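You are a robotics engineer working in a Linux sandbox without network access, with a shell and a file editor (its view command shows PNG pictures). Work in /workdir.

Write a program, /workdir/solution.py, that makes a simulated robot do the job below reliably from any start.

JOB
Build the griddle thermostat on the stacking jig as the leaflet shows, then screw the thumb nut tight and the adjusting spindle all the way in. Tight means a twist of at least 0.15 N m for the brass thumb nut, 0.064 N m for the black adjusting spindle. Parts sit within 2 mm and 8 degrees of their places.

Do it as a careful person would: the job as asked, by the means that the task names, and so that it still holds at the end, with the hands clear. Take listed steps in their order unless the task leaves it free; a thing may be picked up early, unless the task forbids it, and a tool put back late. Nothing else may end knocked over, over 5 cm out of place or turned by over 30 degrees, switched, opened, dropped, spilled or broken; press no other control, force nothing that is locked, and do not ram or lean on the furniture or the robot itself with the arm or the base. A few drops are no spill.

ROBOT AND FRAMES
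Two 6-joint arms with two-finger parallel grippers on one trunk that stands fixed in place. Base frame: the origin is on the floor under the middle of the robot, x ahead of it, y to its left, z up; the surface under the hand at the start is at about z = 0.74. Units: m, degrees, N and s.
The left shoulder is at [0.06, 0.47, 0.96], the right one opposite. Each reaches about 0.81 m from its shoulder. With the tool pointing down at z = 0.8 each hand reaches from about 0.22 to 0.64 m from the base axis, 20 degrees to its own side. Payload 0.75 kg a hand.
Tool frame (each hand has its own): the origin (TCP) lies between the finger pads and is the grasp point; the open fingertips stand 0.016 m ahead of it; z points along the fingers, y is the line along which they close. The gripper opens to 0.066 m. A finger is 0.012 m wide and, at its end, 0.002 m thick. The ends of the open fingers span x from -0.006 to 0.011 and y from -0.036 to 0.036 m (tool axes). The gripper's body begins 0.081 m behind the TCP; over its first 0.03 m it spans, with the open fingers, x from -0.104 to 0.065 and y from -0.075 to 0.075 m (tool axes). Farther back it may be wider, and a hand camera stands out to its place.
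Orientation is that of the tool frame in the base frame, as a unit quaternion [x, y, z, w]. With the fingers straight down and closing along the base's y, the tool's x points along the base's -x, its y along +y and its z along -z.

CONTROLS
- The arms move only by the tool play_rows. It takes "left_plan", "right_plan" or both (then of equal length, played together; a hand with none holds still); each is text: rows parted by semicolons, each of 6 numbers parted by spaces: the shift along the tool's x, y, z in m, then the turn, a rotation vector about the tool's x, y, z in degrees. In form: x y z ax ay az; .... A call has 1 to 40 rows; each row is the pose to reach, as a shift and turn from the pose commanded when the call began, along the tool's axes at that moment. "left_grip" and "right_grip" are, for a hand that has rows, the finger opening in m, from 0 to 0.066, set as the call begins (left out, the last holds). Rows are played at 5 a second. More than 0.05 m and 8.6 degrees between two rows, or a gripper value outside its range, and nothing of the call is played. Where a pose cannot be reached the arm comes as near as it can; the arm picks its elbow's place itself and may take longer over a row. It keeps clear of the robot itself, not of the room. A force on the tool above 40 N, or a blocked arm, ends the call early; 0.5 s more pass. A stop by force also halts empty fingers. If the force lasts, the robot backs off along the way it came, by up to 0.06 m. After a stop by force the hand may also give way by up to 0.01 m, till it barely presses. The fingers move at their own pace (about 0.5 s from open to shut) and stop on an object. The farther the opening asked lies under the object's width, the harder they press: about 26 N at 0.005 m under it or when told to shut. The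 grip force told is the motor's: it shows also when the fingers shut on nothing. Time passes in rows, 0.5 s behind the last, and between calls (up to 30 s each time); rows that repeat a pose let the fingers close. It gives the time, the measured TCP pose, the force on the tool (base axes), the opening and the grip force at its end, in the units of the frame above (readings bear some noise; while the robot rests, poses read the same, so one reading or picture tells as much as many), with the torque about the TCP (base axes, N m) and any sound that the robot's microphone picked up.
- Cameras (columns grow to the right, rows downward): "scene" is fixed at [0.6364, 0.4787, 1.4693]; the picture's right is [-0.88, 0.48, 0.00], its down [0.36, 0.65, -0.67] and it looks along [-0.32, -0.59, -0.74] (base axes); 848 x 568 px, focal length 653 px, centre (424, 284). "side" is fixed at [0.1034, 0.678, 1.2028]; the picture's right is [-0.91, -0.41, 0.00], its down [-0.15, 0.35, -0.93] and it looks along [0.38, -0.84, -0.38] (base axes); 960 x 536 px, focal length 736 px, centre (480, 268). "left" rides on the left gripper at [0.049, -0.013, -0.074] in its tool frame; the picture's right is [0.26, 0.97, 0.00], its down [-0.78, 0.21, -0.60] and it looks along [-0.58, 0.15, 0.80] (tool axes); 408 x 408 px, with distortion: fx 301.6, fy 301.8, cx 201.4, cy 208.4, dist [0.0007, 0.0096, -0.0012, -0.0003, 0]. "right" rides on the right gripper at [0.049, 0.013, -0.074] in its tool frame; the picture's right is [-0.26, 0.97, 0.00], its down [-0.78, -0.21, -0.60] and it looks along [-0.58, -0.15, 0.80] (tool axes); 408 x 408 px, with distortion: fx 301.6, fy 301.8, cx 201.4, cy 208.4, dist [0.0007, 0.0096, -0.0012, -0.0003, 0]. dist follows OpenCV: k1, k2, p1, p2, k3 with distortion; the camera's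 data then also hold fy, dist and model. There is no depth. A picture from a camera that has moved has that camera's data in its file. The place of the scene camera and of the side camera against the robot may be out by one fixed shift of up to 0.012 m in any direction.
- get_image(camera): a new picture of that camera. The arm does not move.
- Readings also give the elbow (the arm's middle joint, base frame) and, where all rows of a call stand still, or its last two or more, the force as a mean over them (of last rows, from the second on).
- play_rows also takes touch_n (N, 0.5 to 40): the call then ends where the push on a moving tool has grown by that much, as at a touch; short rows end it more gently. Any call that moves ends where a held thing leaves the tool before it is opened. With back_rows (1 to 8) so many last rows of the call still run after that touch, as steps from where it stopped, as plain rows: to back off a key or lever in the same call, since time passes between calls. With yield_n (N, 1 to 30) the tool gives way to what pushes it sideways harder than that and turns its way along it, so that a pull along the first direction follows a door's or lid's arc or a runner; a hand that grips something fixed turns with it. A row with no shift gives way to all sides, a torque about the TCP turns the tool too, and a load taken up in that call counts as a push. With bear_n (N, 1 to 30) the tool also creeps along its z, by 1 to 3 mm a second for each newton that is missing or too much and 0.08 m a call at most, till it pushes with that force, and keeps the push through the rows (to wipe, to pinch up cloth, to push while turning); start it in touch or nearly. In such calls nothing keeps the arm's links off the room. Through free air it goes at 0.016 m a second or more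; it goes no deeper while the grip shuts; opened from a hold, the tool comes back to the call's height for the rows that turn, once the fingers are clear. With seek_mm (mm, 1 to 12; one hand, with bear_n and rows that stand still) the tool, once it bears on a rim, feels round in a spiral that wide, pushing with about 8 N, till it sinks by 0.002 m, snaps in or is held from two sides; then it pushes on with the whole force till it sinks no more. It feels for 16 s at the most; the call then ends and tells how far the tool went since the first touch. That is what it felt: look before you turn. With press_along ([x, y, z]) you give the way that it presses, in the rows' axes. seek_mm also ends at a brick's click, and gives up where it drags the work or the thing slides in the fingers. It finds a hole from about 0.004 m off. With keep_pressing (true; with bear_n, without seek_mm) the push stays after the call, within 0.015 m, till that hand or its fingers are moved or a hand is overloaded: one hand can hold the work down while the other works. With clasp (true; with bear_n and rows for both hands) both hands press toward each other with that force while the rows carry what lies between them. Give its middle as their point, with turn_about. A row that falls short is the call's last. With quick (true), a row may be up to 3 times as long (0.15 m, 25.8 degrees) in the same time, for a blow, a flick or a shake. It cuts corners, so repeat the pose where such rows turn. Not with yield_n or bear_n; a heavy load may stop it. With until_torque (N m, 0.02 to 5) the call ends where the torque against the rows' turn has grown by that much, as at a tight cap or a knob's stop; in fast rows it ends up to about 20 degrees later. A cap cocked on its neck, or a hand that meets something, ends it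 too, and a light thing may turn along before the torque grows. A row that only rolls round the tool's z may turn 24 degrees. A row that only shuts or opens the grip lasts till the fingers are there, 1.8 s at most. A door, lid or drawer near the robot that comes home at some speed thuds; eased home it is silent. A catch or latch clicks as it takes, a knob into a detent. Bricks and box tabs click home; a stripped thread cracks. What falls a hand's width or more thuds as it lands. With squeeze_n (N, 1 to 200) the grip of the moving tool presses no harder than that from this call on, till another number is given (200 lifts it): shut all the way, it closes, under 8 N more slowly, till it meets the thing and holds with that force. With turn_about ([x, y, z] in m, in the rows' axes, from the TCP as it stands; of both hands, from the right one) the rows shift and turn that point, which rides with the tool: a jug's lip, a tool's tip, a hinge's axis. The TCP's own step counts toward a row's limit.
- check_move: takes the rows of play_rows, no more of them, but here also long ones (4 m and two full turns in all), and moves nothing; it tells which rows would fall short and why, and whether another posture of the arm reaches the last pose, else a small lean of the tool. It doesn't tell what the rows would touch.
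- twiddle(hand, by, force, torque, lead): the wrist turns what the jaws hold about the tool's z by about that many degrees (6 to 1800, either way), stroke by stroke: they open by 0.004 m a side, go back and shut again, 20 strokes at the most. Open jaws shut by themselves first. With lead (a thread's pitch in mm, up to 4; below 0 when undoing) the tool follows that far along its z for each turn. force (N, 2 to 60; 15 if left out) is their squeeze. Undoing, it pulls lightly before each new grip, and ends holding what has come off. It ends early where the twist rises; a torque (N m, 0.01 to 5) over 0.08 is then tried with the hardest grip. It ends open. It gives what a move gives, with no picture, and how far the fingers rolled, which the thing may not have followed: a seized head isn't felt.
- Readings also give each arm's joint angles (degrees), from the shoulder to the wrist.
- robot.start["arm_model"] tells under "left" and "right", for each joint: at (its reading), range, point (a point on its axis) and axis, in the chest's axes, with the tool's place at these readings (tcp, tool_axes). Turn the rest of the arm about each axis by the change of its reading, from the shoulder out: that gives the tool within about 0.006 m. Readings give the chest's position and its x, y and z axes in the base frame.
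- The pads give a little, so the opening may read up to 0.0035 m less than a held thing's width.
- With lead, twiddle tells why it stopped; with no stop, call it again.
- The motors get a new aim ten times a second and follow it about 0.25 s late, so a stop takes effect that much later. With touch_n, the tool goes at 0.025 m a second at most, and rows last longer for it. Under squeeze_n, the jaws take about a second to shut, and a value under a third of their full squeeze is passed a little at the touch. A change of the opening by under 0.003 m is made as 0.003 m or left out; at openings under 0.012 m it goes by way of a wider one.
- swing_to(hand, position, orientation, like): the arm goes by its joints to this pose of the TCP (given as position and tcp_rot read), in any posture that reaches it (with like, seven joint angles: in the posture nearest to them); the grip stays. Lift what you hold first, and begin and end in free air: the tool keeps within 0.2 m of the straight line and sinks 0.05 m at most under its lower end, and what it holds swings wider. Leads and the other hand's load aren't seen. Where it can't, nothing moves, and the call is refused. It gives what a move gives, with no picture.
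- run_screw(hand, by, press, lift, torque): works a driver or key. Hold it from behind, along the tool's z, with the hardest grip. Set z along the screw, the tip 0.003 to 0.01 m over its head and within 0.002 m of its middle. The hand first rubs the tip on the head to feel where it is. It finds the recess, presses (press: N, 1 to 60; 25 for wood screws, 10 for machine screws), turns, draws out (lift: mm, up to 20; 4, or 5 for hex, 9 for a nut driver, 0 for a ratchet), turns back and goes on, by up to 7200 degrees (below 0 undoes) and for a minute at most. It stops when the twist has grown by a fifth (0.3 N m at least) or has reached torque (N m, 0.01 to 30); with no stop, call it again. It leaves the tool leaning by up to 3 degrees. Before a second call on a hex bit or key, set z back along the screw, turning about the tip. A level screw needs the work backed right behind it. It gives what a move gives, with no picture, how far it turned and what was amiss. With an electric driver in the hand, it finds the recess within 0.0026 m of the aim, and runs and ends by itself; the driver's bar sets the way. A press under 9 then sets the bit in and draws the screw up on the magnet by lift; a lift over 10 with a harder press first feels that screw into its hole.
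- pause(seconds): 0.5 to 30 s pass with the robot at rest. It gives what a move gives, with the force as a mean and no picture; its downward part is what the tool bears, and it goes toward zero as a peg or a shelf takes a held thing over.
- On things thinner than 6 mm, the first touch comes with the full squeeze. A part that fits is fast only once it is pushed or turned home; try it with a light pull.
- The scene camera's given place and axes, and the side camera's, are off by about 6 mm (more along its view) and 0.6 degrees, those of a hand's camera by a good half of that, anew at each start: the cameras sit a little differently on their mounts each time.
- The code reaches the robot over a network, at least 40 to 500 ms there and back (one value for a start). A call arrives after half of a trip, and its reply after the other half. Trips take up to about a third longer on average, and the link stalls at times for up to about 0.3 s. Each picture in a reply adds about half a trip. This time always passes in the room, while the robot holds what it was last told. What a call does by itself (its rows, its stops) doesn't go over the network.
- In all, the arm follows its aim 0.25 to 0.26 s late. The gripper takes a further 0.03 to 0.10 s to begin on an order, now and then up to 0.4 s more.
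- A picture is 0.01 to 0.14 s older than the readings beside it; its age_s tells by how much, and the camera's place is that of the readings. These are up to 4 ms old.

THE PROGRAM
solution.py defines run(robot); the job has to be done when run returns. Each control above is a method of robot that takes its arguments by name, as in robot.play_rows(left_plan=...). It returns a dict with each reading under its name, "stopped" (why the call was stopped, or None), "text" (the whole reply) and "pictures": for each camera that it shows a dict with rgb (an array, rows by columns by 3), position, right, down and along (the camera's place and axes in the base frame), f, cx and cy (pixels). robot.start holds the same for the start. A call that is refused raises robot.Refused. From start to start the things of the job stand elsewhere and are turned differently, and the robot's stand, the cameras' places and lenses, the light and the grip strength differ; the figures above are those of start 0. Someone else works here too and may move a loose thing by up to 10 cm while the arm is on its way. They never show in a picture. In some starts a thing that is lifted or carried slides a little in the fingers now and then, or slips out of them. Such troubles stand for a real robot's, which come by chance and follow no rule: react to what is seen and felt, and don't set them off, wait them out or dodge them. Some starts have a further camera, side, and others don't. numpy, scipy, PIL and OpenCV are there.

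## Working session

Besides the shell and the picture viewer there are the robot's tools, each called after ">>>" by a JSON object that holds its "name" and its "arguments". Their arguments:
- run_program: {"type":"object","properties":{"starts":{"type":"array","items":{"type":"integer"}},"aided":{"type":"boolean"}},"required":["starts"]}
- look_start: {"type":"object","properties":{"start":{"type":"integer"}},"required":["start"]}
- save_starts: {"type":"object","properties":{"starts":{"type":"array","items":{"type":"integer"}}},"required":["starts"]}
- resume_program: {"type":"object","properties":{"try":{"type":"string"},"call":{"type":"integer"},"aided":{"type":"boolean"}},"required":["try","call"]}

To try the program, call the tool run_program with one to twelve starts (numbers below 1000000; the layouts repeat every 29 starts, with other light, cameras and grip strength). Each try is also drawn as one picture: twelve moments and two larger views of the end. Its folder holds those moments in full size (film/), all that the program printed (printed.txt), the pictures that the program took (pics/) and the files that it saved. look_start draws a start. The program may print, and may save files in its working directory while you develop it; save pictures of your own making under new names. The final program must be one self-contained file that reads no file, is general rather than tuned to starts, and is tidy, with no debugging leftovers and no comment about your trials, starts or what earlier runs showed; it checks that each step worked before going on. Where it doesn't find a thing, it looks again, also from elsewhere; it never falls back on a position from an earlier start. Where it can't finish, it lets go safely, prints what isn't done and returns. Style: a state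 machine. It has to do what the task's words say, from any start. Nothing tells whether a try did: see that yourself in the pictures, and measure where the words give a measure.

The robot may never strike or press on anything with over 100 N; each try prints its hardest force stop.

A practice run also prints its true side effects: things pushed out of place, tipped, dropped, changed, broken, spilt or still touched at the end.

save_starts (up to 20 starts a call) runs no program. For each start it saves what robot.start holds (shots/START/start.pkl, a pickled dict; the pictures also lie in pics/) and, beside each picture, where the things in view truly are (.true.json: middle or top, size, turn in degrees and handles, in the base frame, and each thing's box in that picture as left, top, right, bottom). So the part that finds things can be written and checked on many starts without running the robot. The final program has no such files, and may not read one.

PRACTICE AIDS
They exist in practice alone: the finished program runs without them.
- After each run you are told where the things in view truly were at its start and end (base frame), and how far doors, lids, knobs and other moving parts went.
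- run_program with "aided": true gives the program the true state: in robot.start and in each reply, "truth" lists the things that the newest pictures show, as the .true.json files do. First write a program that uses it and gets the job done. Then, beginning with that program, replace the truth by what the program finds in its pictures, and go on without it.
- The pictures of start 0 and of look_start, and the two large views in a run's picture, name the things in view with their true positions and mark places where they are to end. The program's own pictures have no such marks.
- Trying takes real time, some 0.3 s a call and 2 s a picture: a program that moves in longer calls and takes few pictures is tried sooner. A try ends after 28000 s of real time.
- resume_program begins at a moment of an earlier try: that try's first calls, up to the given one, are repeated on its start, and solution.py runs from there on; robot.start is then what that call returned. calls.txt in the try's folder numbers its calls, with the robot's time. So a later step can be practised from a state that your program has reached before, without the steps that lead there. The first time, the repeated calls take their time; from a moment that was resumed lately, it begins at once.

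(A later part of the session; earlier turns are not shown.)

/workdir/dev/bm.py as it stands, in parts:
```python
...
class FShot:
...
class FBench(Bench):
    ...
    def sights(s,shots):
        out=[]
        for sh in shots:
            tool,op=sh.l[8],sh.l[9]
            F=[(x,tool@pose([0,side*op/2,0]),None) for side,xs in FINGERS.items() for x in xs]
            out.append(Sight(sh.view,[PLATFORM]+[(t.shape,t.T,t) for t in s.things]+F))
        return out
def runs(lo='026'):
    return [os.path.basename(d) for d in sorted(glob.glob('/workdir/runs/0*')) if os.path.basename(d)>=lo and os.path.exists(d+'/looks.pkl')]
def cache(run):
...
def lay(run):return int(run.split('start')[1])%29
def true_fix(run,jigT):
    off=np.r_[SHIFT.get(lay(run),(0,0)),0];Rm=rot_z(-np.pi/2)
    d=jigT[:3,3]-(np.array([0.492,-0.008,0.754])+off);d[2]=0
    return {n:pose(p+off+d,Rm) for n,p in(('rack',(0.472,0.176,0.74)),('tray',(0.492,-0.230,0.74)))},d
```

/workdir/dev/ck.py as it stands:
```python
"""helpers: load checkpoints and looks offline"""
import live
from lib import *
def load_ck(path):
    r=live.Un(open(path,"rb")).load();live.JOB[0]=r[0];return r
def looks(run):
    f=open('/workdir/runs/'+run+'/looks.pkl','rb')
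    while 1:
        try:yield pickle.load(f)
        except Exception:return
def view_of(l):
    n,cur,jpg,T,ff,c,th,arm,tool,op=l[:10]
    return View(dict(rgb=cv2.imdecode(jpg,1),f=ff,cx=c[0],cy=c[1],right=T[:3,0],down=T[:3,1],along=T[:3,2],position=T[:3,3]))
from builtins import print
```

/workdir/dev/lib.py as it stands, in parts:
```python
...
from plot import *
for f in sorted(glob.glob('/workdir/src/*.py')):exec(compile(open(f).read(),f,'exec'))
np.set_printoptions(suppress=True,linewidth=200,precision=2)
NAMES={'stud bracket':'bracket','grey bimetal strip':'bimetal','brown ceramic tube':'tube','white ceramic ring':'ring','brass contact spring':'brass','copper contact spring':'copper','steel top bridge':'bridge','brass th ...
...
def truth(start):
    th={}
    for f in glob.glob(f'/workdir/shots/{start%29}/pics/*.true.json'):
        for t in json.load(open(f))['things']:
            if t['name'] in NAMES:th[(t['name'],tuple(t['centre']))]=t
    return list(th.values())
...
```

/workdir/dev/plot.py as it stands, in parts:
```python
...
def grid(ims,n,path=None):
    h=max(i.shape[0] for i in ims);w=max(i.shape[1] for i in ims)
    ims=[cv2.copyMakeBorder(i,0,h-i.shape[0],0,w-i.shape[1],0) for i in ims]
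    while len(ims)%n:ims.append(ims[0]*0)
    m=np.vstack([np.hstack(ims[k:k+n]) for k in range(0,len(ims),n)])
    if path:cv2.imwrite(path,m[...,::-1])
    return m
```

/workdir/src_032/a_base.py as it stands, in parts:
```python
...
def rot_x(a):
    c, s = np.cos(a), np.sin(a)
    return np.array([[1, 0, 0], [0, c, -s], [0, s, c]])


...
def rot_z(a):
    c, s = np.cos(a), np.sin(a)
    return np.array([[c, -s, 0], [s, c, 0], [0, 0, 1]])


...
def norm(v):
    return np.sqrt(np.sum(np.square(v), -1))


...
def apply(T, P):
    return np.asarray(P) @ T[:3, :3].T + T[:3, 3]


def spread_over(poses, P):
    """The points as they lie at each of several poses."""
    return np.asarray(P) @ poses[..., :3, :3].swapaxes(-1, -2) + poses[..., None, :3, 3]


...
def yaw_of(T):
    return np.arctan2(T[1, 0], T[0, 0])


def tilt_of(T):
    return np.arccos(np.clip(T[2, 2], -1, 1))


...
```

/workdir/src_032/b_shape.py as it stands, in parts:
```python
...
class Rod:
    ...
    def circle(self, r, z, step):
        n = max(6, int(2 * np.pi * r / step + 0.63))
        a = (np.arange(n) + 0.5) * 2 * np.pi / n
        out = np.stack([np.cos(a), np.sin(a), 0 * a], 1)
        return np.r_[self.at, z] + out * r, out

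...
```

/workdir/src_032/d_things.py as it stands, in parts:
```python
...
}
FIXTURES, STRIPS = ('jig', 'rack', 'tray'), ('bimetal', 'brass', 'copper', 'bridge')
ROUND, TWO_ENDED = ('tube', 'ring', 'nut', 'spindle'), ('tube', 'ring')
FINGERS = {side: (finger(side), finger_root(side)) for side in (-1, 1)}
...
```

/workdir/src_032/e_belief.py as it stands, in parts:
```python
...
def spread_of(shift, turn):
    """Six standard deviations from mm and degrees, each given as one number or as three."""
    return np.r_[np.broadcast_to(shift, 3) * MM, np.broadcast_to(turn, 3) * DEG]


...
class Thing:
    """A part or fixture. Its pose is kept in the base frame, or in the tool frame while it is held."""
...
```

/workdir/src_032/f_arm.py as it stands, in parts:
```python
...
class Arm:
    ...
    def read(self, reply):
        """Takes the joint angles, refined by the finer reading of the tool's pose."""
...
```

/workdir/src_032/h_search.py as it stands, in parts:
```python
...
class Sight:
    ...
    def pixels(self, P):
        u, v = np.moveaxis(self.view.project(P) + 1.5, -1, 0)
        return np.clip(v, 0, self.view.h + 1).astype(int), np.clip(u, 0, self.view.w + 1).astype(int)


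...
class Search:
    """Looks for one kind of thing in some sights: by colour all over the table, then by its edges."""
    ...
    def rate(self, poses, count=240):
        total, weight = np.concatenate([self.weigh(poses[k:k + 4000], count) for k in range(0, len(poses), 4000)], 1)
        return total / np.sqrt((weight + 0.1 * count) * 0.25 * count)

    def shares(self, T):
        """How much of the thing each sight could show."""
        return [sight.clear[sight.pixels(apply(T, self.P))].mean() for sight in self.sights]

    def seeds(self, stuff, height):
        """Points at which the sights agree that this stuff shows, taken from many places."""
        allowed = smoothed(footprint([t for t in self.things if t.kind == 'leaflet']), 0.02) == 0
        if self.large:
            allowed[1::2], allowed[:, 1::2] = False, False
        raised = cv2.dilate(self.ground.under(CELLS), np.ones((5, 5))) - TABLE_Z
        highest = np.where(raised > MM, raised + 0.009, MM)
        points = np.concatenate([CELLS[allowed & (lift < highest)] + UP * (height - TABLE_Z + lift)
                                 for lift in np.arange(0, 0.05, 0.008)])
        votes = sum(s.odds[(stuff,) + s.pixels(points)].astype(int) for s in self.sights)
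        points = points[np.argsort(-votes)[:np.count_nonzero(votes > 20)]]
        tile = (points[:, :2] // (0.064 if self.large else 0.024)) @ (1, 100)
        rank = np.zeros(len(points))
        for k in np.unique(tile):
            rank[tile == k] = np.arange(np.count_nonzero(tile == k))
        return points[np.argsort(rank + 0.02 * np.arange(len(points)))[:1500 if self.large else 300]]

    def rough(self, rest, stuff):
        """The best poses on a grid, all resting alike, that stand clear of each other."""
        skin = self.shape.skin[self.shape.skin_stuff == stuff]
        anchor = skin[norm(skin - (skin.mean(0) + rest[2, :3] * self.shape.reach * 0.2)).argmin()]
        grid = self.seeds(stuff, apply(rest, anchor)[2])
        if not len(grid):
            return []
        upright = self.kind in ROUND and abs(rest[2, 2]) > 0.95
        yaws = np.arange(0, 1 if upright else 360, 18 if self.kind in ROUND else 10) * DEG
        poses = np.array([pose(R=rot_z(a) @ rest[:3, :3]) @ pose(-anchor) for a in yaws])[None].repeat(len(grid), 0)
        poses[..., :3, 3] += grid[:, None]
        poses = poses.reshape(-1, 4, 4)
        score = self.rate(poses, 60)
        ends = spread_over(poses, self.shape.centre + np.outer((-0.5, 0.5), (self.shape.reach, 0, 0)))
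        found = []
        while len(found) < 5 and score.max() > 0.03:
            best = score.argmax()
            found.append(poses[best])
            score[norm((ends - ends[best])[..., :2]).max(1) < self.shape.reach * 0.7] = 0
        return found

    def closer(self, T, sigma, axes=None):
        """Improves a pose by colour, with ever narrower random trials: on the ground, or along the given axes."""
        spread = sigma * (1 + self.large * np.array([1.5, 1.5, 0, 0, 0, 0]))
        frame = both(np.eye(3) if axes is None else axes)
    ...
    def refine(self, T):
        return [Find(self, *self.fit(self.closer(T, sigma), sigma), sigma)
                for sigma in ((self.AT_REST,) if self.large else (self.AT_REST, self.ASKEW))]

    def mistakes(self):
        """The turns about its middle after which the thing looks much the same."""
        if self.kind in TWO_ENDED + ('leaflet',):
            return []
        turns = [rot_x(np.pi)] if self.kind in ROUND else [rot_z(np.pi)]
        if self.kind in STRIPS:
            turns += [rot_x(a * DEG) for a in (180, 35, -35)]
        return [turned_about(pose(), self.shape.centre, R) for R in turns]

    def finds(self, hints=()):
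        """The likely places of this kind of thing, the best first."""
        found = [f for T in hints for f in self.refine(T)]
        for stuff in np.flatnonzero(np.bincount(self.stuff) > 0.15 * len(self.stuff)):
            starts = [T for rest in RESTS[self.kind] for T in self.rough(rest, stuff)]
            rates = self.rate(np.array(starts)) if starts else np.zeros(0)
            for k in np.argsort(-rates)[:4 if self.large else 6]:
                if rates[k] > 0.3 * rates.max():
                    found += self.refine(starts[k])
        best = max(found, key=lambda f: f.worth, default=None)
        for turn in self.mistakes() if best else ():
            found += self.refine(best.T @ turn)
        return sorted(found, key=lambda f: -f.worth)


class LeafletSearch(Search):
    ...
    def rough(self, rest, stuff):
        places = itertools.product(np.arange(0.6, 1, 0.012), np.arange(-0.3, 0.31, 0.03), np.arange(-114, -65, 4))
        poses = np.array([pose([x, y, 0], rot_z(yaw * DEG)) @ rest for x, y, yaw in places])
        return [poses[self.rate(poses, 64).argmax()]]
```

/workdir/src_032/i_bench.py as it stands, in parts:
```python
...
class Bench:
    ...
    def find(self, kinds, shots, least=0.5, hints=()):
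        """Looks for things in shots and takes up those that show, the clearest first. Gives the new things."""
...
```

```bash
cd /workdir && cat src/e_belief.py src/c_view.py
```

```text
# ---------------------------------------------------------------- what is believed of arms and things

def spread_of(shift, turn):
    """Six standard deviations from mm and degrees, each given as one number or as three."""
    return np.r_[np.broadcast_to(shift, 3) * MM, np.broadcast_to(turn, 3) * DEG]


def lever(arm):
    """Carries a nudge over to a point that lies this far from its centre."""
    A = np.eye(6)
    A[:3, 3:] = -skew(arm)
    return A


def both(R):
    return np.kron(np.eye(2), R)


class Thing:
    """A part or fixture. Its pose is kept in the base frame, or in the tool frame while it is held."""

    def __init__(self, kind, T):
        self.kind, self.shape = kind, SHAPES[kind]
        self.own, self.holder, self.at, self.fixed = T, None, None, kind not in GRIPS

    @property
    def T(self):
        return self.holder.tool @ self.own if self.holder else self.own

    @property
    def ground(self):
        """Whether loose parts may lie on it."""
        return self.fixed and self.kind != 'leaflet'

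    def state(self):
        return self.own

    def set(self, state, d):
        self.own = nudged(state, d)


class Belief:
    """One Gaussian over the errors of both arms and the poses of all things, fed with pictures."""

    SLOTS = 18
    TRACE_NOISE = np.diag(spread_of(0.08, 0.12) ** 2)

    def __init__(self, arms):
        self.arms, self.things = arms, []
        self.P = np.eye(len(arms) * 24 + self.SLOTS * 6)
        self.first = np.ones(len(self.P))
        for k, arm in enumerate(arms):
            arm.at = np.arange(24) + 24 * k
            self.reset(arm.at, arm.DOUBT)
            arm.belief = self

    def reset(self, at, sigma):
        self.P[at], self.P[:, at] = 0, 0
        self.P[at, at] = self.first[at] = sigma ** 2

    def soften(self):
        """Forgets most of what the pictures told, so that they can be fitted once more."""
        self.P = np.linalg.inv(0.1 * np.linalg.inv(self.P) + np.diag(0.9 / self.first))

    def add(self, thing, sigma):
        used = {t.at[0] for t in self.things}
        thing.at = np.arange(6) + next(k for k in range(48, len(self.P), 6) if k not in used)
        self.things.append(thing)
        self.reset(thing.at, sigma)
        return thing

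    def drop(self, thing):
        self.things.remove(thing)
        self.reset(thing.at, np.ones(6))

    def put(self, thing, T, sigma, holder=None, on=None):
        """Sets a thing's pose anew: held in a hand, resting on another thing, or alone."""
        thing.own, thing.holder = T, holder
        self.reset(thing.at, sigma)
        if on is not None:
            A = lever(T[:3, 3] - on.T[:3, 3])
            self.P[thing.at] += A @ self.P[on.at]
            self.P[:, thing.at] += self.P[:, on.at] @ A.T

    def loosen(self, thing, sigma):
        self.P[thing.at, thing.at] += sigma ** 2

    def fade(self, at, keep, sigma):
        self.P[at] *= keep
        self.P[:, at] *= keep
        self.P[at, at] += (1 - keep ** 2) * sigma ** 2

    def effect(self, thing, holder, point):
        """How the unknowns nudge a thing, or the hand that holds it, about a point."""
        A = np.zeros((6, len(self.P)))
        if holder:
            A[:, holder.at] = holder.effect(point)
        if thing:
            A[:, thing.at] = lever(point - thing.T[:3, 3]) @ both(holder.tool[:3, :3] if holder else np.eye(3))
        return A

    def bodies(self):
        """All that may show in a picture: shape, pose, thing and holder."""
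        found = [(t.shape, t.T, t, t.holder) for t in self.things]
        for arm in self.arms:
            for side, shapes in FINGERS.items():
                found += [(s, arm.finger_pose(side), None, arm) for s in shapes]
        return found

    def traces(self, view, arm):
        bodies = self.bodies()
        eye = view.T[:3, 3]
        near = [k for k, (shape, T, _, _) in enumerate(bodies)
                if unit(apply(T, shape.centre) - eye) @ view.T[:3, 2]
                > np.cos(0.8 + np.arcsin(min(1, shape.reach / norm(apply(T, shape.centre) - eye))))]
        found = []
        for k in near:
            shape, T, thing, holder = bodies[k]
            if norm(T[:3, 3] - eye) > 0.45 or shape.step > 0.01:
                continue
            trace = Trace(view, shape, T, [bodies[j][:2] for j in near if j != k])
            if thing is None:
                trace.weight = 1.0 * ((trace.own[:, 2] > -0.022) & (norm(trace.own_out) > 0))
            if np.count_nonzero(trace.weight > 0.5) >= 6:
                trace.body, trace.thing, trace.centre = k, thing, trace.P.mean(0)
                trace.A = self.effect(thing, holder, trace.centre) - arm.camera_effect(trace.centre, len(self.P))
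                found.append(trace)
        return found

    def align(self, view, arm, thing, T):
        """Takes in, roughly, that a picture shows a thing at this pose as reckoned from the view's."""
        centre = apply(thing.T, thing.shape.centre)
        seen = arm.camera @ inv(view.T) @ T
        sideways = np.linalg.svd([centre - arm.camera[:3, 3]])[2][1:]
        pick = np.r_[np.c_[sideways, np.zeros((2, 3))], [[0, 0, 0, 0, 0, 1]]]
        A = pick @ (self.effect(thing, None, centre) - arm.camera_effect(centre, len(self.P)))
        to_centre = pose(thing.shape.centre)
        gain = self.P @ A.T @ np.linalg.inv(A @ self.P @ A.T + np.diag([2 * MM, 2 * MM, DEG]) ** 2)
        d = gain @ pick @ gap(seen @ to_centre, thing.T @ to_centre)
        self.P = self.P - gain @ A @ self.P
        for node in self.arms + self.things:
            node.set(node.state(), d[node.at])

    def observe(self, view, arm):
        """Fits all that shows in a hand camera's picture. Gives each thing's match (0 to 1)."""
        states, P = [n.state() for n in self.arms + self.things], self.P
        matches = self.fit(view, arm, states)
        if max((match for thing, match in matches.items() if thing.kind in FIXTURES), default=1) < 0.42:
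            P[arm.at[18:], arm.at[18:]] += spread_of(3, 0.3) ** 2
            self.P = P
            matches = self.fit(view, arm, states)
        view.forget()
        return matches

    def fit(self, view, arm, states):
        nodes = self.arms + self.things

        def move_to(d):
            for node, state in zip(nodes, states):
                node.set(state, d[node.at])
            view.T = arm.camera

        move_to(np.zeros(len(self.P)))
        d = self.first_guess(view, arm, move_to)
        traces = self.traces(view, arm)
        matches = {}
        for _ in range(2):
            d, H = self.settle(traces, d, move_to)
            matches.update({t.thing: t.quality for t in traces if t.thing})
            poor = [t for t in traces if t.quality < 0.3]
            if not poor:
                break
            traces = [t for t in traces if t not in poor]
        P = np.linalg.inv(H)
        self.P = (P + P.T) / 2
        return matches

    def first_guess(self, view, arm, move_to):
        """Slides each outline over the picture as far as it may be off, the largest first."""
        P, d = self.P.copy(), np.zeros(len(self.P))
        traces = self.traces(view, arm)
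        for trace in sorted(traces, key=lambda t: (t.thing is not None, -t.weight.sum())):
            C = (trace.centre - view.T[:3, 3]) @ view.T[:3, :3]
            A = np.c_[np.eye(2), -C[:2] / C[2]] @ view.T[:3, :3].T @ trace.A[:3] * view.f / C[2]
            doubt = np.sqrt(np.linalg.eigvalsh(A @ P @ A.T)[1])
            if doubt < 2:
                continue
            trace.place(self.bodies()[trace.body][1])
            shift, match = best_shift(trace, int(min(3 * doubt, 55)), doubt)
            if match > 0.25:
                gain = P @ A.T @ np.linalg.inv(A @ P @ A.T + np.eye(2) * (1 + doubt / 15) ** 2)
                d, P = d + gain @ shift, P - gain @ A @ P
                move_to(d)
        self.guess = P
        return d

    def settle(self, traces, d, move_to):
        prior = np.linalg.inv(self.P)
        for t in traces:
            J = t.jacobian(t.centre)
            t.first = np.clip(1.5 * np.sqrt(np.mean(np.sum(J @ (t.A @ self.guess @ t.A.T) * J, 1))), 1.2, 6)
        for share in np.linspace(0, 1, 8):
            H, g = prior.copy(), -prior @ d
            bodies = self.bodies()
            for t in traces:
                t.place(bodies[t.body][1])
                spread = t.first * (0.8 / t.first) ** share
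                offset, weight = t.measure(spread)
                J = t.jacobian(t.centre)
                weighted = J.T * (weight * 0.3 / spread ** 2)
                damp = np.linalg.inv(np.eye(6) + weighted @ J @ self.TRACE_NOISE)
                H += t.A.T @ damp @ weighted @ J @ t.A
                g += t.A.T @ damp @ weighted @ offset
                t.quality = t.match @ t.weight / t.weight.sum()
            d = d + np.linalg.solve(H, g)
            move_to(d)
        return d, H
# ---------------------------------------------------------------- pictures and edge fitting

TO_OPPONENT = np.array([[0.33, 0.42, 0.25], [0.8, -0.8, 0.0], [0.3, 0.3, -0.6]], np.float32)
WAYS = 8


class View:
    """One picture, free of distortion, with the pose T of its camera."""

    def __init__(self, pic):
        self.f, self.c = pic['f'], np.array([pic['cx'], pic['cy']], float)
        rgb = np.ascontiguousarray(pic['rgb'][..., :3])
        self.h, self.w = rgb.shape[:2]
        if pic.get('dist') is not None:
            K = np.array([[self.f, 0, self.c[0]], [0, pic['fy'], self.c[1]], [0, 0, 1]])
            plain = np.array([[self.f, 0, self.c[0]], [0, self.f, self.c[1]], [0, 0, 1]])
            maps = cv2.initUndistortRectifyMap(K, np.array(pic['dist']), None, plain, (self.w, self.h), cv2.CV_32FC1)
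            rgb = cv2.remap(rgb, *maps, cv2.INTER_CUBIC, borderMode=cv2.BORDER_REPLICATE)
        self.rgb = rgb
        u, _, vt = np.linalg.svd(np.array([pic['right'], pic['down'], pic['along']]).T)
        self.T = pose(pic['position'], u @ vt)
        self._img = self._ways = None

    @property
    def img(self):
        if self._img is None:
            self._img = cv2.GaussianBlur(self.rgb.astype(np.float32) @ TO_OPPONENT.T, (0, 0), 0.6)
        return self._img

    @property
    def ways(self):
        """For each of a few directions, how clear an edge runs across it at each pixel (0 to 1)."""
        if self._ways is None:
            gx, gy = (cv2.Sobel(self.img, cv2.CV_32F, *d, scale=0.125) for d in ((1, 0), (0, 1)))
            xx, xy, yy = (gx * gx).sum(2), (gx * gy).sum(2), (gy * gy).sum(2)
            total = xx + yy + 1e-6
            strength = total / (total + 36)
            self._ways = np.empty((WAYS, self.h, self.w), np.float32)
            for k in range(WAYS):
                c, s = np.cos(k * np.pi / WAYS), np.sin(k * np.pi / WAYS)
                self._ways[k] = strength * ((c * c * xx + 2 * c * s * xy + s * s * yy) / total) ** 4
        return self._ways

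    def forget(self):
        self._img = self._ways = None

    def project(self, P):
        C = (P - self.T[:3, 3]) @ self.T[:3, :3]
        return C[..., :2] / np.maximum(C[..., 2:], 1e-4) * self.f + self.c

    def shows(self, uv, margin=2):
        return (uv >= margin).all(-1) & (uv[..., 0] < self.w - 1 - margin) & (uv[..., 1] < self.h - 1 - margin)


class Trace:
    """The edges that a shape at pose T shows in a view."""

    def __init__(self, view, shape, T, others=()):
        eye = view.T[:3, 3]
        own_eye = apply(inv(T), eye)
        P, tangent, weight, out, keep = shape.outline(own_eye, T[2, :3])
        index = np.flatnonzero(keep)
        index = index[view.shows(view.project(apply(T, P[index])))]
        index = index[~shape.hides(P[index] + 0.15 * MM * unit(own_eye - P[index]), own_eye)]
        for other, place in others:
            to_other = inv(place)
            index = index[~other.hides(apply(to_other @ T, P[index]), apply(to_other, eye))]
        self.view = view
        self.own, self.own_tangent, self.own_out, self.weight = P[index], tangent[index], out[index], weight[index]
        self.place(T)

    def place(self, T):
        view = self.view
        self.P = apply(T, self.own)
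        self.uv = view.project(self.P)
        along = view.project(self.P + 0.1 * MM * self.own_tangent @ T[:3, :3].T) - self.uv
        self.normal = unit(along) @ np.array([[0, 1], [-1, 0]])

    def measure(self, spread):
        """Looks across each edge sample for the picture's edge: offsets in pixels, and trust in them."""
        view = self.view
        if not len(self.uv):
            return np.zeros(0), np.zeros(0)
        step = 0.5 if spread < 2.1 else 1.0
        s = np.arange(-np.ceil(2.2 * spread + 1.5), np.ceil(2.2 * spread + 1.5) + 0.1, step)
        at = (self.uv[:, None] + self.normal[:, None] * s[:, None]).astype(np.float32)
        side = (self.normal[:, None] @ np.array([[0, 0.9], [-0.9, 0]])).astype(np.float32)
        profile = sum(cv2.remap(view.img, at + k * side, None, cv2.INTER_LINEAR, borderMode=cv2.BORDER_REPLICATE)
                      for k in (-1, 0, 1)) / 3
        slope = norm(profile[:, 2:] - profile[:, :-2]) / (2 * step)
        a, b, c = slope[:, :-2], slope[:, 1:-1], slope[:, 2:]
        peak = (b >= a) & (b > c) & view.shows(at[:, 2:-2], 1)
        where = s[2:-2] + step * np.clip(0.5 * (a - c) / np.minimum(a - 2 * b + c, -1e-6), -0.5, 0.5)
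        odds = peak * b * b / (b * b + 36) * np.exp(-0.5 * (where / spread) ** 2)
        total = odds.sum(1) + 1e-9
        offset = (odds * where).sum(1) / total
        scatter = (odds * (where - offset[:, None]) ** 2).sum(1) / total
        self.match = odds.max(1)
        return offset, self.weight * total / (total + 0.25) / (1 + 4 * scatter / spread ** 2)

    def slopes(self):
        """Pixels across the edge for each metre that a sample moves, in the base frame."""
        view = self.view
        C = (self.P - view.T[:3, 3]) @ view.T[:3, :3]
        g = np.c_[self.normal, -np.sum(self.normal * C[:, :2], 1) / C[:, 2]] * (view.f / C[:, 2:])
        return g @ view.T[:3, :3].T

    def jacobian(self, centre):
        """Pixels across the edge for a nudge of the shape about this centre."""
        g = self.slopes()
        return np.c_[g, cross(self.P - centre, g)]


def best_shift(trace, reach, doubt):
    """The shift of the traced edges in their picture that matches best, and the match (0 to 1)."""
    view = trace.view
    shown = view.shows(trace.uv)
    uv, normal, weight = trace.uv[shown], trace.normal[shown], trace.weight[shown]
    if weight.sum() < 6:
        return np.zeros(2), 0.0
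    ways = np.pad(view.ways, ((0, 0), (reach, reach + 1), (reach, reach + 1)), constant_values=0.1)
    way = np.round(np.arctan2(normal[:, 1], normal[:, 0]) / np.pi * WAYS).astype(int) % WAYS
    score = np.zeros((2 * reach + 1, 2 * reach + 1), np.float32)
    for (u, v), k, w in zip((uv + 0.5).astype(int), way, weight):
        score += w * ways[k, v:v + 2 * reach + 1, u:u + 2 * reach + 1]
    score = cv2.GaussianBlur(score, (0, 0), 1.0)
    far = (np.arange(-reach, reach + 1) / doubt) ** 2
    v, u = np.unravel_index((score / (1 + 0.03 * (far + far[:, None]))).argmax(), score.shape)
    return np.array([u - reach, v - reach], float), score[v, u] / weight.sum()
```

```bash
cd /workdir/dev && export OPENBLAS_NUM_THREADS=1 && cat > t46.py <<'E'
from bm import *
for run in sys.argv[1:]:
    one,first,rest,th=cache(run)
    shots=[FShot(l) for l in one];jig=one[-1][6][0][1]
    things=[Thing('jig',jig)]+[Thing(k,T) for k,T in th if k=='leaflet']
    tf,d=true_fix(run,jig);print(run,'d',d*1e3,[(k,T[:3,3]*1e3) for k,T in th if k in FIXTURES])
    B=FBench(things);S=B.sights(shots)
    for kind in('tray','rack'):
        s=Search(kind,S,things,B.random)
        st=s.rough(RESTS[kind][0],CREAM)
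        print(kind,'true',tf[kind][:3,3]*1e3,'rate',s.rate(tf[kind][None]),np.round(s.shares(tf[kind]),1))
        for T in st:
            f=s.refine(T)[0]
            print('   ',T[:3,3]*1e3,'y%.0f'%(yaw_of(T)/DEG),'rate %.2f'%s.rate(T[None])[0],'->',f.T[:3,3]*1e3,'y%.0f c%.2f e%.2f'%(yaw_of(f.T)/DEG,f.colour,f.edges))
        f=s.refine(tf[kind])[0];print('   from true ->',f.T[:3,3]*1e3,'y%.0f c%.2f e%.2f'%(yaw_of(f.T)/DEG,f.colour,f.edges))
E
python3 t46.py 032_start155 032_start181
```

```text
032_start155 d [ 1.54 -2.98  0.  ] [('jig', array([492.09, -60.73, 753.97])), ('tray', array([475.38, 111.71, 740.28]))]
tray true [ 493.54 -282.98  740.  ] rate [1.98] [0.  0.  0.  0.  0.  0.1 0.1 0.  0.1 0.5 0.6 0.1 0.7 0.1 0.  0.1 0.2 0.5]
    [478.  88. 740.] y170 rate 2.10 -> [473.56 110.92 740.  ] y-179 c0.66 e0.34
    [494. 104. 740.] y-120 rate 1.44 -> [492.26 115.13 740.02] y-91 c0.59 e0.31
    [462. 128. 740.] y70 rate 1.82 -> [458.82 129.4  740.43] y87 c0.66 e0.26
    [470. 112. 740.] y-10 rate 2.24 -> [473.74 111.69 740.26] y-0 c0.70 e0.37
    [ 502. -248.  740.] y50 rate 1.02 -> [ 491.76 -265.28  740.21] y84 c0.70 e0.16
   from true -> [ 491.46 -281.56  740.46] y-90 c0.86 e0.74
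rack true [473.54 123.02 740.  ] rate [2.35] [0.3 0.2 0.9 0.  0.4 0.9 0.1 0.9 0.  0.  0.2 0.5 0.  0.1 0.4 0.6 0.  0. ]
    [473. 120. 740.] y180 rate 2.19 -> [478.31 127.76 740.1 ] y176 c0.74 e0.21
    [490.24 101.66 740.  ] y70 rate 1.82 -> [478.92 113.39 740.14] y75 c0.63 e0.18
    [447.91 117.17 740.  ] y100 rate 1.38 -> [474.24 123.53 740.33] y89 c0.75 e0.54
    [ 494.93 -255.57  740.  ] y-50 rate 1.43 -> [ 491.1  -272.6   740.06] y-17 c0.70 e0.11
    [475.66 115.76 740.  ] y-20 rate 1.92 -> [471.67 120.76 740.46] y-1 c0.74 e0.22
   from true -> [474.37 123.45 740.33] y-90 c0.74 e0.69
032_start181 d [ 0.89 -2.38  0.  ] [('jig', array([492.71, -60.21, 754.18])), ('rack', array([474.06, 124.18, 740.53])), ('tray', array([ 490.71, -281.02,  740.21]))]
tray true [ 492.89 -282.38  740.  ] rate [2.25] [0.  0.  0.  0.  0.  0.1 0.1 0.  0.2 0.5 0.6 0.1 0.6 0.1 0.  0.  1.  0.6]
    [470.  96. 740.] y-160 rate 1.73 -> [473.32 111.49 739.94] y180 c0.75 e0.33
    [494. 128. 740.] y-90 rate 2.14 -> [492.5  124.11 739.99] y-89 c0.65 e0.25
    [454. 120. 740.] y140 rate 1.28 -> [476.62 102.03 740.14] y166 c0.65 e0.15
    [470. 112. 740.] y0 rate 2.72 -> [474.13 111.9  740.28] y-0 c0.76 e0.31
    [ 502. -248.  740.] y40 rate 1.25 -> [ 498.35 -255.03  740.42] y12 c0.60 e0.12
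   from true -> [ 491.24 -281.19  740.4 ] y-90 c0.87 e0.68
rack true [472.89 123.62 740.  ] rate [2.45] [0.4 0.1 0.8 0.  0.4 0.9 0.2 0.8 0.  0.  0.3 0.5 0.1 0.1 0.4 0.7 0.  0. ]
    [484.09 101.17 740.  ] y80 rate 2.10 -> [473.69 124.21 740.5 ] y89 c0.83 e0.47
    [473. 128. 740.] y180 rate 2.50 -> [476.21 126.83 740.53] y174 c0.78 e0.18
    [475. 120. 740.] y0 rate 2.60 -> [472.15 125.12 740.75] y-5 c0.74 e0.21
    [ 494.93 -255.57  740.  ] y-50 rate 1.54 -> [ 492.08 -275.05  740.45] y-13 c0.70 e0.14
    [478.43  95.07 740.  ] y-140 rate 1.79 -> [477.87  98.91 740.53] y-130 c0.51 e0.13
   from true -> [473.61 123.9  740.5 ] y-90 c0.76 e0.58
```

```bash
cd /workdir && python3 - <<'E'
import re
p='src/h_search.py';s=open(p).read()
s=s.replace("""        votes = sum(s.odds[(stuff,) + s.pixels(points)].astype(int) for s in self.sights)
        points =""","""        around = [0.02 * rot_z(a * DEG)[:, 0] for a in range(0, 360, 90)] * self.large + [0]
        votes = np.max([sum(s.odds[(stuff,) + s.pixels(points + d)].astype(int) for s in self.sights) for d in around], 0)
        points =""")
open(p,'w').write(s)
E
cd dev && export OPENBLAS_NUM_THREADS=1 && time python3 t46.py 032_start155 032_start181
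```

```text
032_start155 d [ 1.54 -2.98  0.  ] [('jig', array([492.09, -60.73, 753.97])), ('tray', array([475.38, 111.71, 740.28]))]
tray true [ 493.54 -282.98  740.  ] rate [1.98] [0.  0.  0.  0.  0.  0.1 0.1 0.  0.1 0.5 0.6 0.1 0.7 0.1 0.  0.1 0.2 0.5]
    [478.  88. 740.] y170 rate 2.10 -> [473.56 110.92 740.  ] y-179 c0.66 e0.34
    [494. 104. 740.] y-120 rate 1.44 -> [492.26 115.13 740.02] y-91 c0.59 e0.31
    [462. 128. 740.] y70 rate 1.82 -> [458.82 129.4  740.43] y87 c0.66 e0.26
    [470. 112. 740.] y-10 rate 2.24 -> [473.74 111.69 740.26] y-0 c0.70 e0.37
    [398. 112. 740.] y170 rate 0.82 -> [402.68 113.59 740.21] y176 c0.30 e0.16
   from true -> [ 491.46 -281.56  740.46] y-90 c0.86 e0.74
rack true [473.54 123.02 740.  ] rate [2.35] [0.3 0.2 0.9 0.  0.4 0.9 0.1 0.9 0.  0.  0.2 0.5 0.  0.1 0.4 0.6 0.  0. ]
    [486.43  96.93 740.  ] y140 rate 1.83 -> [489.05  97.21 740.42] y139 c0.51 e0.14
    [488.34 115.76 740.  ] y-160 rate 1.80 -> [479.59 129.51 740.28] y179 c0.67 e0.31
    [462.93 111.57 740.  ] y50 rate 1.72 -> [479.06 112.54 740.44] y74 c0.63 e0.17
    [ 494.93 -255.57  740.  ] y-50 rate 1.43 -> [ 491.1  -272.6   740.06] y-17 c0.70 e0.11
    [441.76 101.66 740.  ] y110 rate 1.20 -> [469.53 115.53 740.04] y100 c0.62 e0.20
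   from true -> [474.37 123.45 740.33] y-90 c0.74 e0.69
032_start181 d [ 0.89 -2.38  0.  ] [('jig', array([492.71, -60.21, 754.18])), ('rack', array([474.06, 124.18, 740.53])), ('tray', array([ 490.71, -281.02,  740.21]))]
tray true [ 492.89 -282.38  740.  ] rate [2.25] [0.  0.  0.  0.  0.  0.1 0.1 0.  0.2 0.5 0.6 0.1 0.6 0.1 0.  0.  1.  0.6]
    [470.  96. 740.] y-160 rate 1.73 -> [473.32 111.49 739.94] y180 c0.75 e0.33
    [494. 128. 740.] y-90 rate 2.14 -> [492.5  124.11 739.99] y-89 c0.65 e0.25
    [454. 120. 740.] y140 rate 1.28 -> [476.62 102.03 740.14] y166 c0.65 e0.15
    [470. 112. 740.] y0 rate 2.72 -> [474.13 111.9  740.28] y-0 c0.76 e0.31
    [ 502. -248.  740.] y40 rate 1.25 -> [ 498.35 -255.03  740.42] y12 c0.60 e0.12
   from true -> [ 491.24 -281.19  740.4 ] y-90 c0.87 e0.68
rack true [472.89 123.62 740.  ] rate [2.45] [0.4 0.1 0.8 0.  0.4 0.9 0.2 0.8 0.  0.  0.3 0.5 0.1 0.1 0.4 0.7 0.  0. ]
    [486.43  96.93 740.  ] y140 rate 2.01 -> [484.98 115.87 740.11] y162 c0.63 e0.13
    [488.34 115.76 740.  ] y-160 rate 1.89 -> [478.34 128.5  740.31] y177 c0.77 e0.22
    [474.24  93.66 740.  ] y70 rate 2.00 -> [478.68 111.28 740.52] y70 c0.68 e0.16
    [475. 120. 740.] y0 rate 2.60 -> [472.66 124.93 740.19] y-6 c0.74 e0.21
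    [ 494.93 -255.57  740.  ] y-50 rate 1.54 -> [ 491.   -266.57  740.15] y-66 c0.61 e0.10
   from true -> [473.61 123.9  740.5 ] y-90 c0.76 e0.58
real	0m14.431s
user	0m13.126s
sys	0m0.831s
```

```bash
cd /workdir/dev && export OPENBLAS_NUM_THREADS=1 && cat > t47.py <<'E'
from bm import *
ims=[]
for run in sys.argv[1:]:
    one,first,rest,th=cache(run)
    shots=[FShot(l) for l in one];jig=one[-1][6][0][1]
    things=[Thing('jig',jig)]+[Thing(k,T) for k,T in th if k=='leaflet']
    tf,d=true_fix(run,jig)
    B=FBench(things);S=B.sights(shots)
    s=Search('tray',S,things,B.random)
    skin=s.shape.skin[s.shape.skin_stuff==CREAM];rest_=RESTS['tray'][0]
    anchor = skin[norm(skin - (skin.mean(0) + rest_[2, :3] * s.shape.reach * 0.2)).argmin()];print(anchor*1e3)
    g=s.seeds(CREAM,apply(rest_,anchor)[2]);print(len(g),norm(g-apply(tf['tray'],anchor)).min()*1e3, np.unique(np.round(g[:,2],3),return_counts=True))
    P=CELLS+UP*0.008
    v=sum(x.odds[(CREAM,)+x.pixels(P)].astype(int) for x in S)
    im=np.dstack([np.clip(v/2,0,255),np.clip(v/2,0,255),np.clip(-v/4,0,255)]).astype(np.uint8)
    im=cv2.resize(im,None,fx=3,fy=3,interpolation=0)
    for p in g:cv2.circle(im,tuple((((p-CELLS[0,0])[:2]/CELL+.5)*3).astype(int)),1,(255,0,0),-1)
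    ims.append(np.ascontiguousarray(im.transpose(1,0,2)[::-1,::-1]))
grid(ims,1,'/workdir/v/a.png')
E
python3 t47.py 032_start155 032_start181
```

```text
[0. 0. 8.]
947 3.018588396611045 (array([0.75]), array([947]))
[0. 0. 8.]
974 2.62386622107727 (array([0.75, 0.76, 0.76]), array([961,   8,   5]))
```

View /workdir/v/a.png

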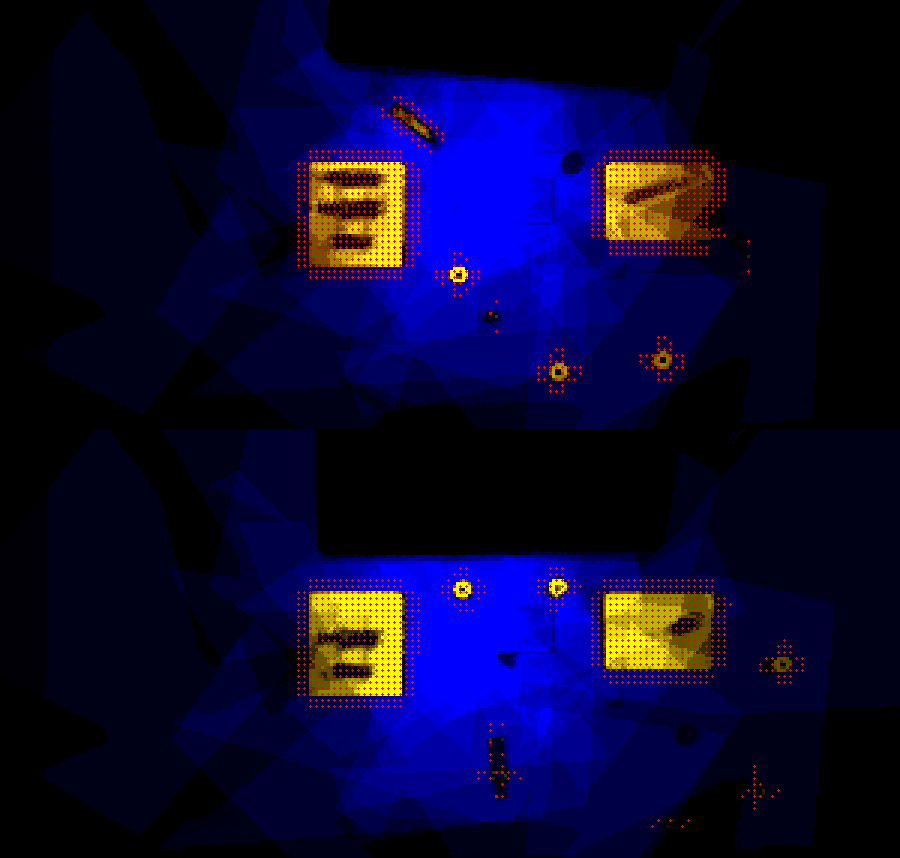

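```bash
cd /workdir && cp src_032/h_search.py src/h_search.py && python3 - <<'E'
p='src/h_search.py';s=open(p).read()
s=s.replace("""        score = self.rate(poses, 60)
        ends = spread_over(poses, self.shape.centre + np.outer((-0.5, 0.5), (self.shape.reach, 0, 0)))
        found = []
        while len(found) < 5 and score.max() > 0.03:
            best = score.argmax()
            found.append(poses[best])
            score[norm((ends - ends[best])[..., :2]).max(1) < self.shape.reach * 0.7] = 0
        return found
""","""        score = self.rate(poses, 60)
        poses = poses[np.argsort(-score)[:len(poses) // 4 + 1]]
        score = self.rate(poses)
        ends = spread_over(poses, self.shape.centre + np.outer((-0.5, 0.5), (self.shape.reach, 0, 0)))
        found = []
        while len(found) < 5 and score.max() > 0.03:
            best = score.argmax()
            found.append(poses[best])
            apart = norm((ends - ends[best])[..., :2]).max(1) / self.shape.reach
            score *= np.where(apart < 0.7, 0, np.where(apart < 1.5, 0.75, 1))
        return found
""")
s=s.replace("""        if self.kind in STRIPS:
            turns += [rot_x(a * DEG) for a in (180, 35, -35)]
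""","""        if self.kind in STRIPS:
            turns += [rot_x(a * DEG) for a in (180, 35, -35)]
        if self.kind in HOLDERS:
            turns += [rot_z(a * DEG) for a in (90, -90)]
""")
open(p,'w').write(s)
p='src/d_things.py';s=open(p).read()
s=s.replace("""FIXTURES, STRIPS = ('jig', 'rack', 'tray'), ('bimetal', 'brass', 'copper', 'bridge')
""","""HOLDERS, STRIPS = ('rack', 'tray'), ('bimetal', 'brass', 'copper', 'bridge')
FIXTURES = ('jig',) + HOLDERS
""")
open(p,'w').write(s)
E
cd dev && export OPENBLAS_NUM_THREADS=1 && time python3 t46.py 032_start155 032_start181
```

```text
032_start155 d [ 1.54 -2.98  0.  ] [('jig', array([492.09, -60.73, 753.97])), ('tray', array([475.38, 111.71, 740.28]))]
tray true [ 493.54 -282.98  740.  ] rate [1.98] [0.  0.  0.  0.  0.  0.1 0.1 0.  0.1 0.5 0.6 0.1 0.7 0.1 0.  0.1 0.2 0.5]
    [470. 112. 740.] y0 rate 2.41 -> [473.98 111.67 740.17] y-0 c0.70 e0.35
    [ 494. -280.  740.] y-90 rate 1.98 -> [ 491.48 -281.58  740.21] y-90 c0.86 e0.73
    [470. 112. 740.] y180 rate 2.20 -> [473.59 111.51 740.15] y180 c0.67 e0.38
    [ 494. -280.  740.] y90 rate 1.91 -> [ 491.51 -281.55  740.26] y90 c0.87 e0.51
    [494. 112. 740.] y-90 rate 2.15 -> [492.3  115.1  740.11] y-90 c0.60 e0.31
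   from true -> [ 491.46 -281.56  740.46] y-90 c0.86 e0.74
rack true [473.54 123.02 740.  ] rate [2.35] [0.3 0.2 0.9 0.  0.4 0.9 0.1 0.9 0.  0.  0.2 0.5 0.  0.1 0.4 0.6 0.  0. ]
    [478. 125. 740.] y90 rate 2.40 -> [474.19 123.5  740.2 ] y89 c0.75 e0.54
    [473. 128. 740.] y180 rate 2.40 -> [477.26 126.19 740.3 ] y175 c0.75 e0.20
    [ 499. -280.  740.] y0 rate 1.72 -> [ 499.11 -280.03  740.07] y-5 c0.77 e0.17
    [475. 112. 740.] y0 rate 2.40 -> [472.07 120.8  740.42] y-2 c0.74 e0.23
    [ 489. -280.  740.] y180 rate 1.68 -> [ 491.78 -276.68  740.02] y167 c0.73 e0.14
   from true -> [474.37 123.45 740.33] y-90 c0.74 e0.69
032_start181 d [ 0.89 -2.38  0.  ] [('jig', array([492.71, -60.21, 754.18])), ('rack', array([474.06, 124.18, 740.53])), ('tray', array([ 490.71, -281.02,  740.21]))]
tray true [ 492.89 -282.38  740.  ] rate [2.25] [0.  0.  0.  0.  0.  0.1 0.1 0.  0.2 0.5 0.6 0.1 0.6 0.1 0.  0.  1.  0.6]
    [470. 112. 740.] y0 rate 2.72 -> [474.08 111.86 740.08] y-0 c0.76 e0.31
    [ 494. -280.  740.] y-90 rate 2.26 -> [ 491.27 -281.18  740.22] y-90 c0.87 e0.69
    [470. 112. 740.] y180 rate 2.64 -> [473.2  111.54 740.15] y180 c0.75 e0.34
    [ 494. -280.  740.] y90 rate 2.18 -> [ 491.39 -281.05  740.13] y90 c0.86 e0.51
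    [494. 128. 740.] y90 rate 2.32 -> [491.9  131.48 740.07] y90 c0.72 e0.32
   from true -> [ 491.24 -281.19  740.4 ] y-90 c0.87 e0.68
rack true [472.89 123.62 740.  ] rate [2.45] [0.4 0.1 0.8 0.  0.4 0.9 0.2 0.8 0.  0.  0.3 0.5 0.1 0.1 0.4 0.7 0.  0. ]
    [478. 125. 740.] y90 rate 2.64 -> [473.6  124.25 740.47] y89 c0.83 e0.47
    [475. 120. 740.] y0 rate 2.60 -> [471.7  125.53 740.51] y-4 c0.74 e0.21
    [ 505. -280.  740.] y180 rate 1.93 -> [ 503.7  -279.14  740.46] y180 c0.77 e0.31
    [ 499. -280.  740.] y0 rate 1.89 -> [ 502.31 -279.44  740.34] y-1 c0.77 e0.25
    [473. 128. 740.] y180 rate 2.50 -> [476.8  126.78 740.12] y174 c0.78 e0.18
   from true -> [473.61 123.9  740.5 ] y-90 c0.76 e0.58
real	0m14.402s
user	0m12.852s
sys	0m0.920s
```

```bash
cd /workdir && sed -i "s#for f in sorted(glob.glob('/workdir/src/\*.py'))#for f in sorted(glob.glob(os.environ.get('SRC','/workdir/src')+'/*.py'))#" dev/lib.py && head -4 dev/lib.py && python3 - <<'E'
p='src/h_search.py';s=open(p).read()
s=s.replace("for k in np.argsort(-rates)[:4 if self.large else 6]:","for k in np.argsort(-rates)[:6]:")
open(p,'w').write(s)
E
cd dev && cat > t48.py <<'E'
"""whole survey search on recorded shots: holders then parts"""
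from bm import *
R=[r for r in runs() if len(sys.argv)<3 or any(a in r for a in sys.argv[2:])]
part=sys.argv[1]
if '/' in part:R=R[int(part[0])::int(part[2])]
for run in R:
    try:one,first,rest,th=cache(run)
    except Exception as e:print(run,'skip');continue
    t0=time.process_time()
    shots=[FShot(l) for l in one];jig=one[-1][6][0][1]
    things=[Thing('jig',jig)]+[Thing(k,T) for k,T in th if k=='leaflet']
    tf,d=true_fix(run,jig);s='%s L%d'%(run,lay(run))
    B=FBench(things)
    got=B.find(['tray','rack'],shots,float(os.environ.get('LEAST',0.5)))
    for kind in('tray','rack'):
        g=[t for t in got if t.kind==kind]
        if not g:s+=' NO-'+kind
        elif norm(gap(g[0].T,tf[kind])/spread_of(5,4))>1:s+=' WRONG-'+kind
    t1=time.process_time()
    shots=[FShot(l) for l in first+rest[:6]]
    fin={k:T for k,T in th if k in FIXTURES}
    things=[Thing('jig',fin['jig'])]+[Thing(k,T) for k,T in th if k=='leaflet']
    for kind in('tray','rack'):
        ok=kind in fin and norm(gap(fin[kind],tf[kind])/spread_of(6,4))<1
        things.append(Thing(kind,fin[kind] if ok else Search(kind,B.sights(shots),things[:2],B.random).refine(tf[kind])[0].T))
    B=FBench(things)
    got=B.find([x.kind for x in STEPS],shots,0.5);left=list(got)
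    for t in truth(lay(run)):
        k=NAMES[t['name']];c=np.array(t['centre'])+d
        near=[g for g in left if g.kind==k and norm((apply(g.T,g.shape.centre)-c)[:2])<0.008]
        if not near:s+=' miss-%s(t%.0f)'%(k,t['tilt']);continue
        left.remove(near[0]);tl=tilt_of(near[0].T)/DEG
        if k not in ROUND and abs(tl-t['tilt'])>20:s+=' tilt-%s(%.0f vs %.0f)'%(k,tl,t['tilt'])
    for g in left:s+=' FALSE-%s%s'%(g.kind,np.round(apply(g.T,g.shape.centre)*1e3))
    print(s,'| %.0fs %.0fs'%(t1-t0,time.process_time()-t1),flush=True)
E
export OPENBLAS_NUM_THREADS=1; (SRC=/workdir/src_032 LEAST=0.35 timeout 570 python3 t48.py 0/3 > /tmp/old0.txt 2>&1 &) ; timeout 570 python3 t48.py 0/3 > /tmp/new0.txt 2>&1; sleep 3; cat /tmp/old0.txt; echo; cat /tmp/new0.txt
```

```text
import sys,pickle,glob,json,os,time
sys.path.insert(0,'/workdir/dev')
from plot import *
for f in sorted(glob.glob(os.environ.get('SRC','/workdir/src')+'/*.py')):exec(compile(open(f).read(),f,'exec'))
026_start29 L0 | 4s 41s
026_start34 L5 | 4s 38s
026_start39 L10 miss-bracket(t0) miss-ring(t0) miss-spindle(t67) | 6s 42s
027_start60 L2 | 5s 31s
027_start69 L11 | 4s 42s
027_start75 L17 miss-spindle(t67) | 4s 33s
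028_start100 L13 | 6s 34s
028_start106 L19 miss-bridge(t0) | 4s 50s
028_start110 L23 | 4s 31s
028_start94 L7 miss-bracket(t0) miss-bridge(t42) | 6s 43s
029_start112 L25 | 6s 31s
029_start118 L2 miss-bracket(t0) miss-ring(t0) | 5s 33s

026_start29 L0 | 7s 44s
026_start34 L5 | 7s 47s
026_start39 L10 miss-bracket(t0) miss-spindle(t67) | 7s 57s
027_start60 L2 | 7s 39s
027_start69 L11 miss-bracket(t0) miss-bimetal(t0) FALSE-bimetal[397.   9. 747.] | 7s 57s
027_start75 L17 miss-spindle(t67) | 7s 38s
028_start100 L13 miss-bracket(t0) | 7s 40s
028_start106 L19 miss-bridge(t0) | 8s 63s
028_start110 L23 | 7s 37s
```

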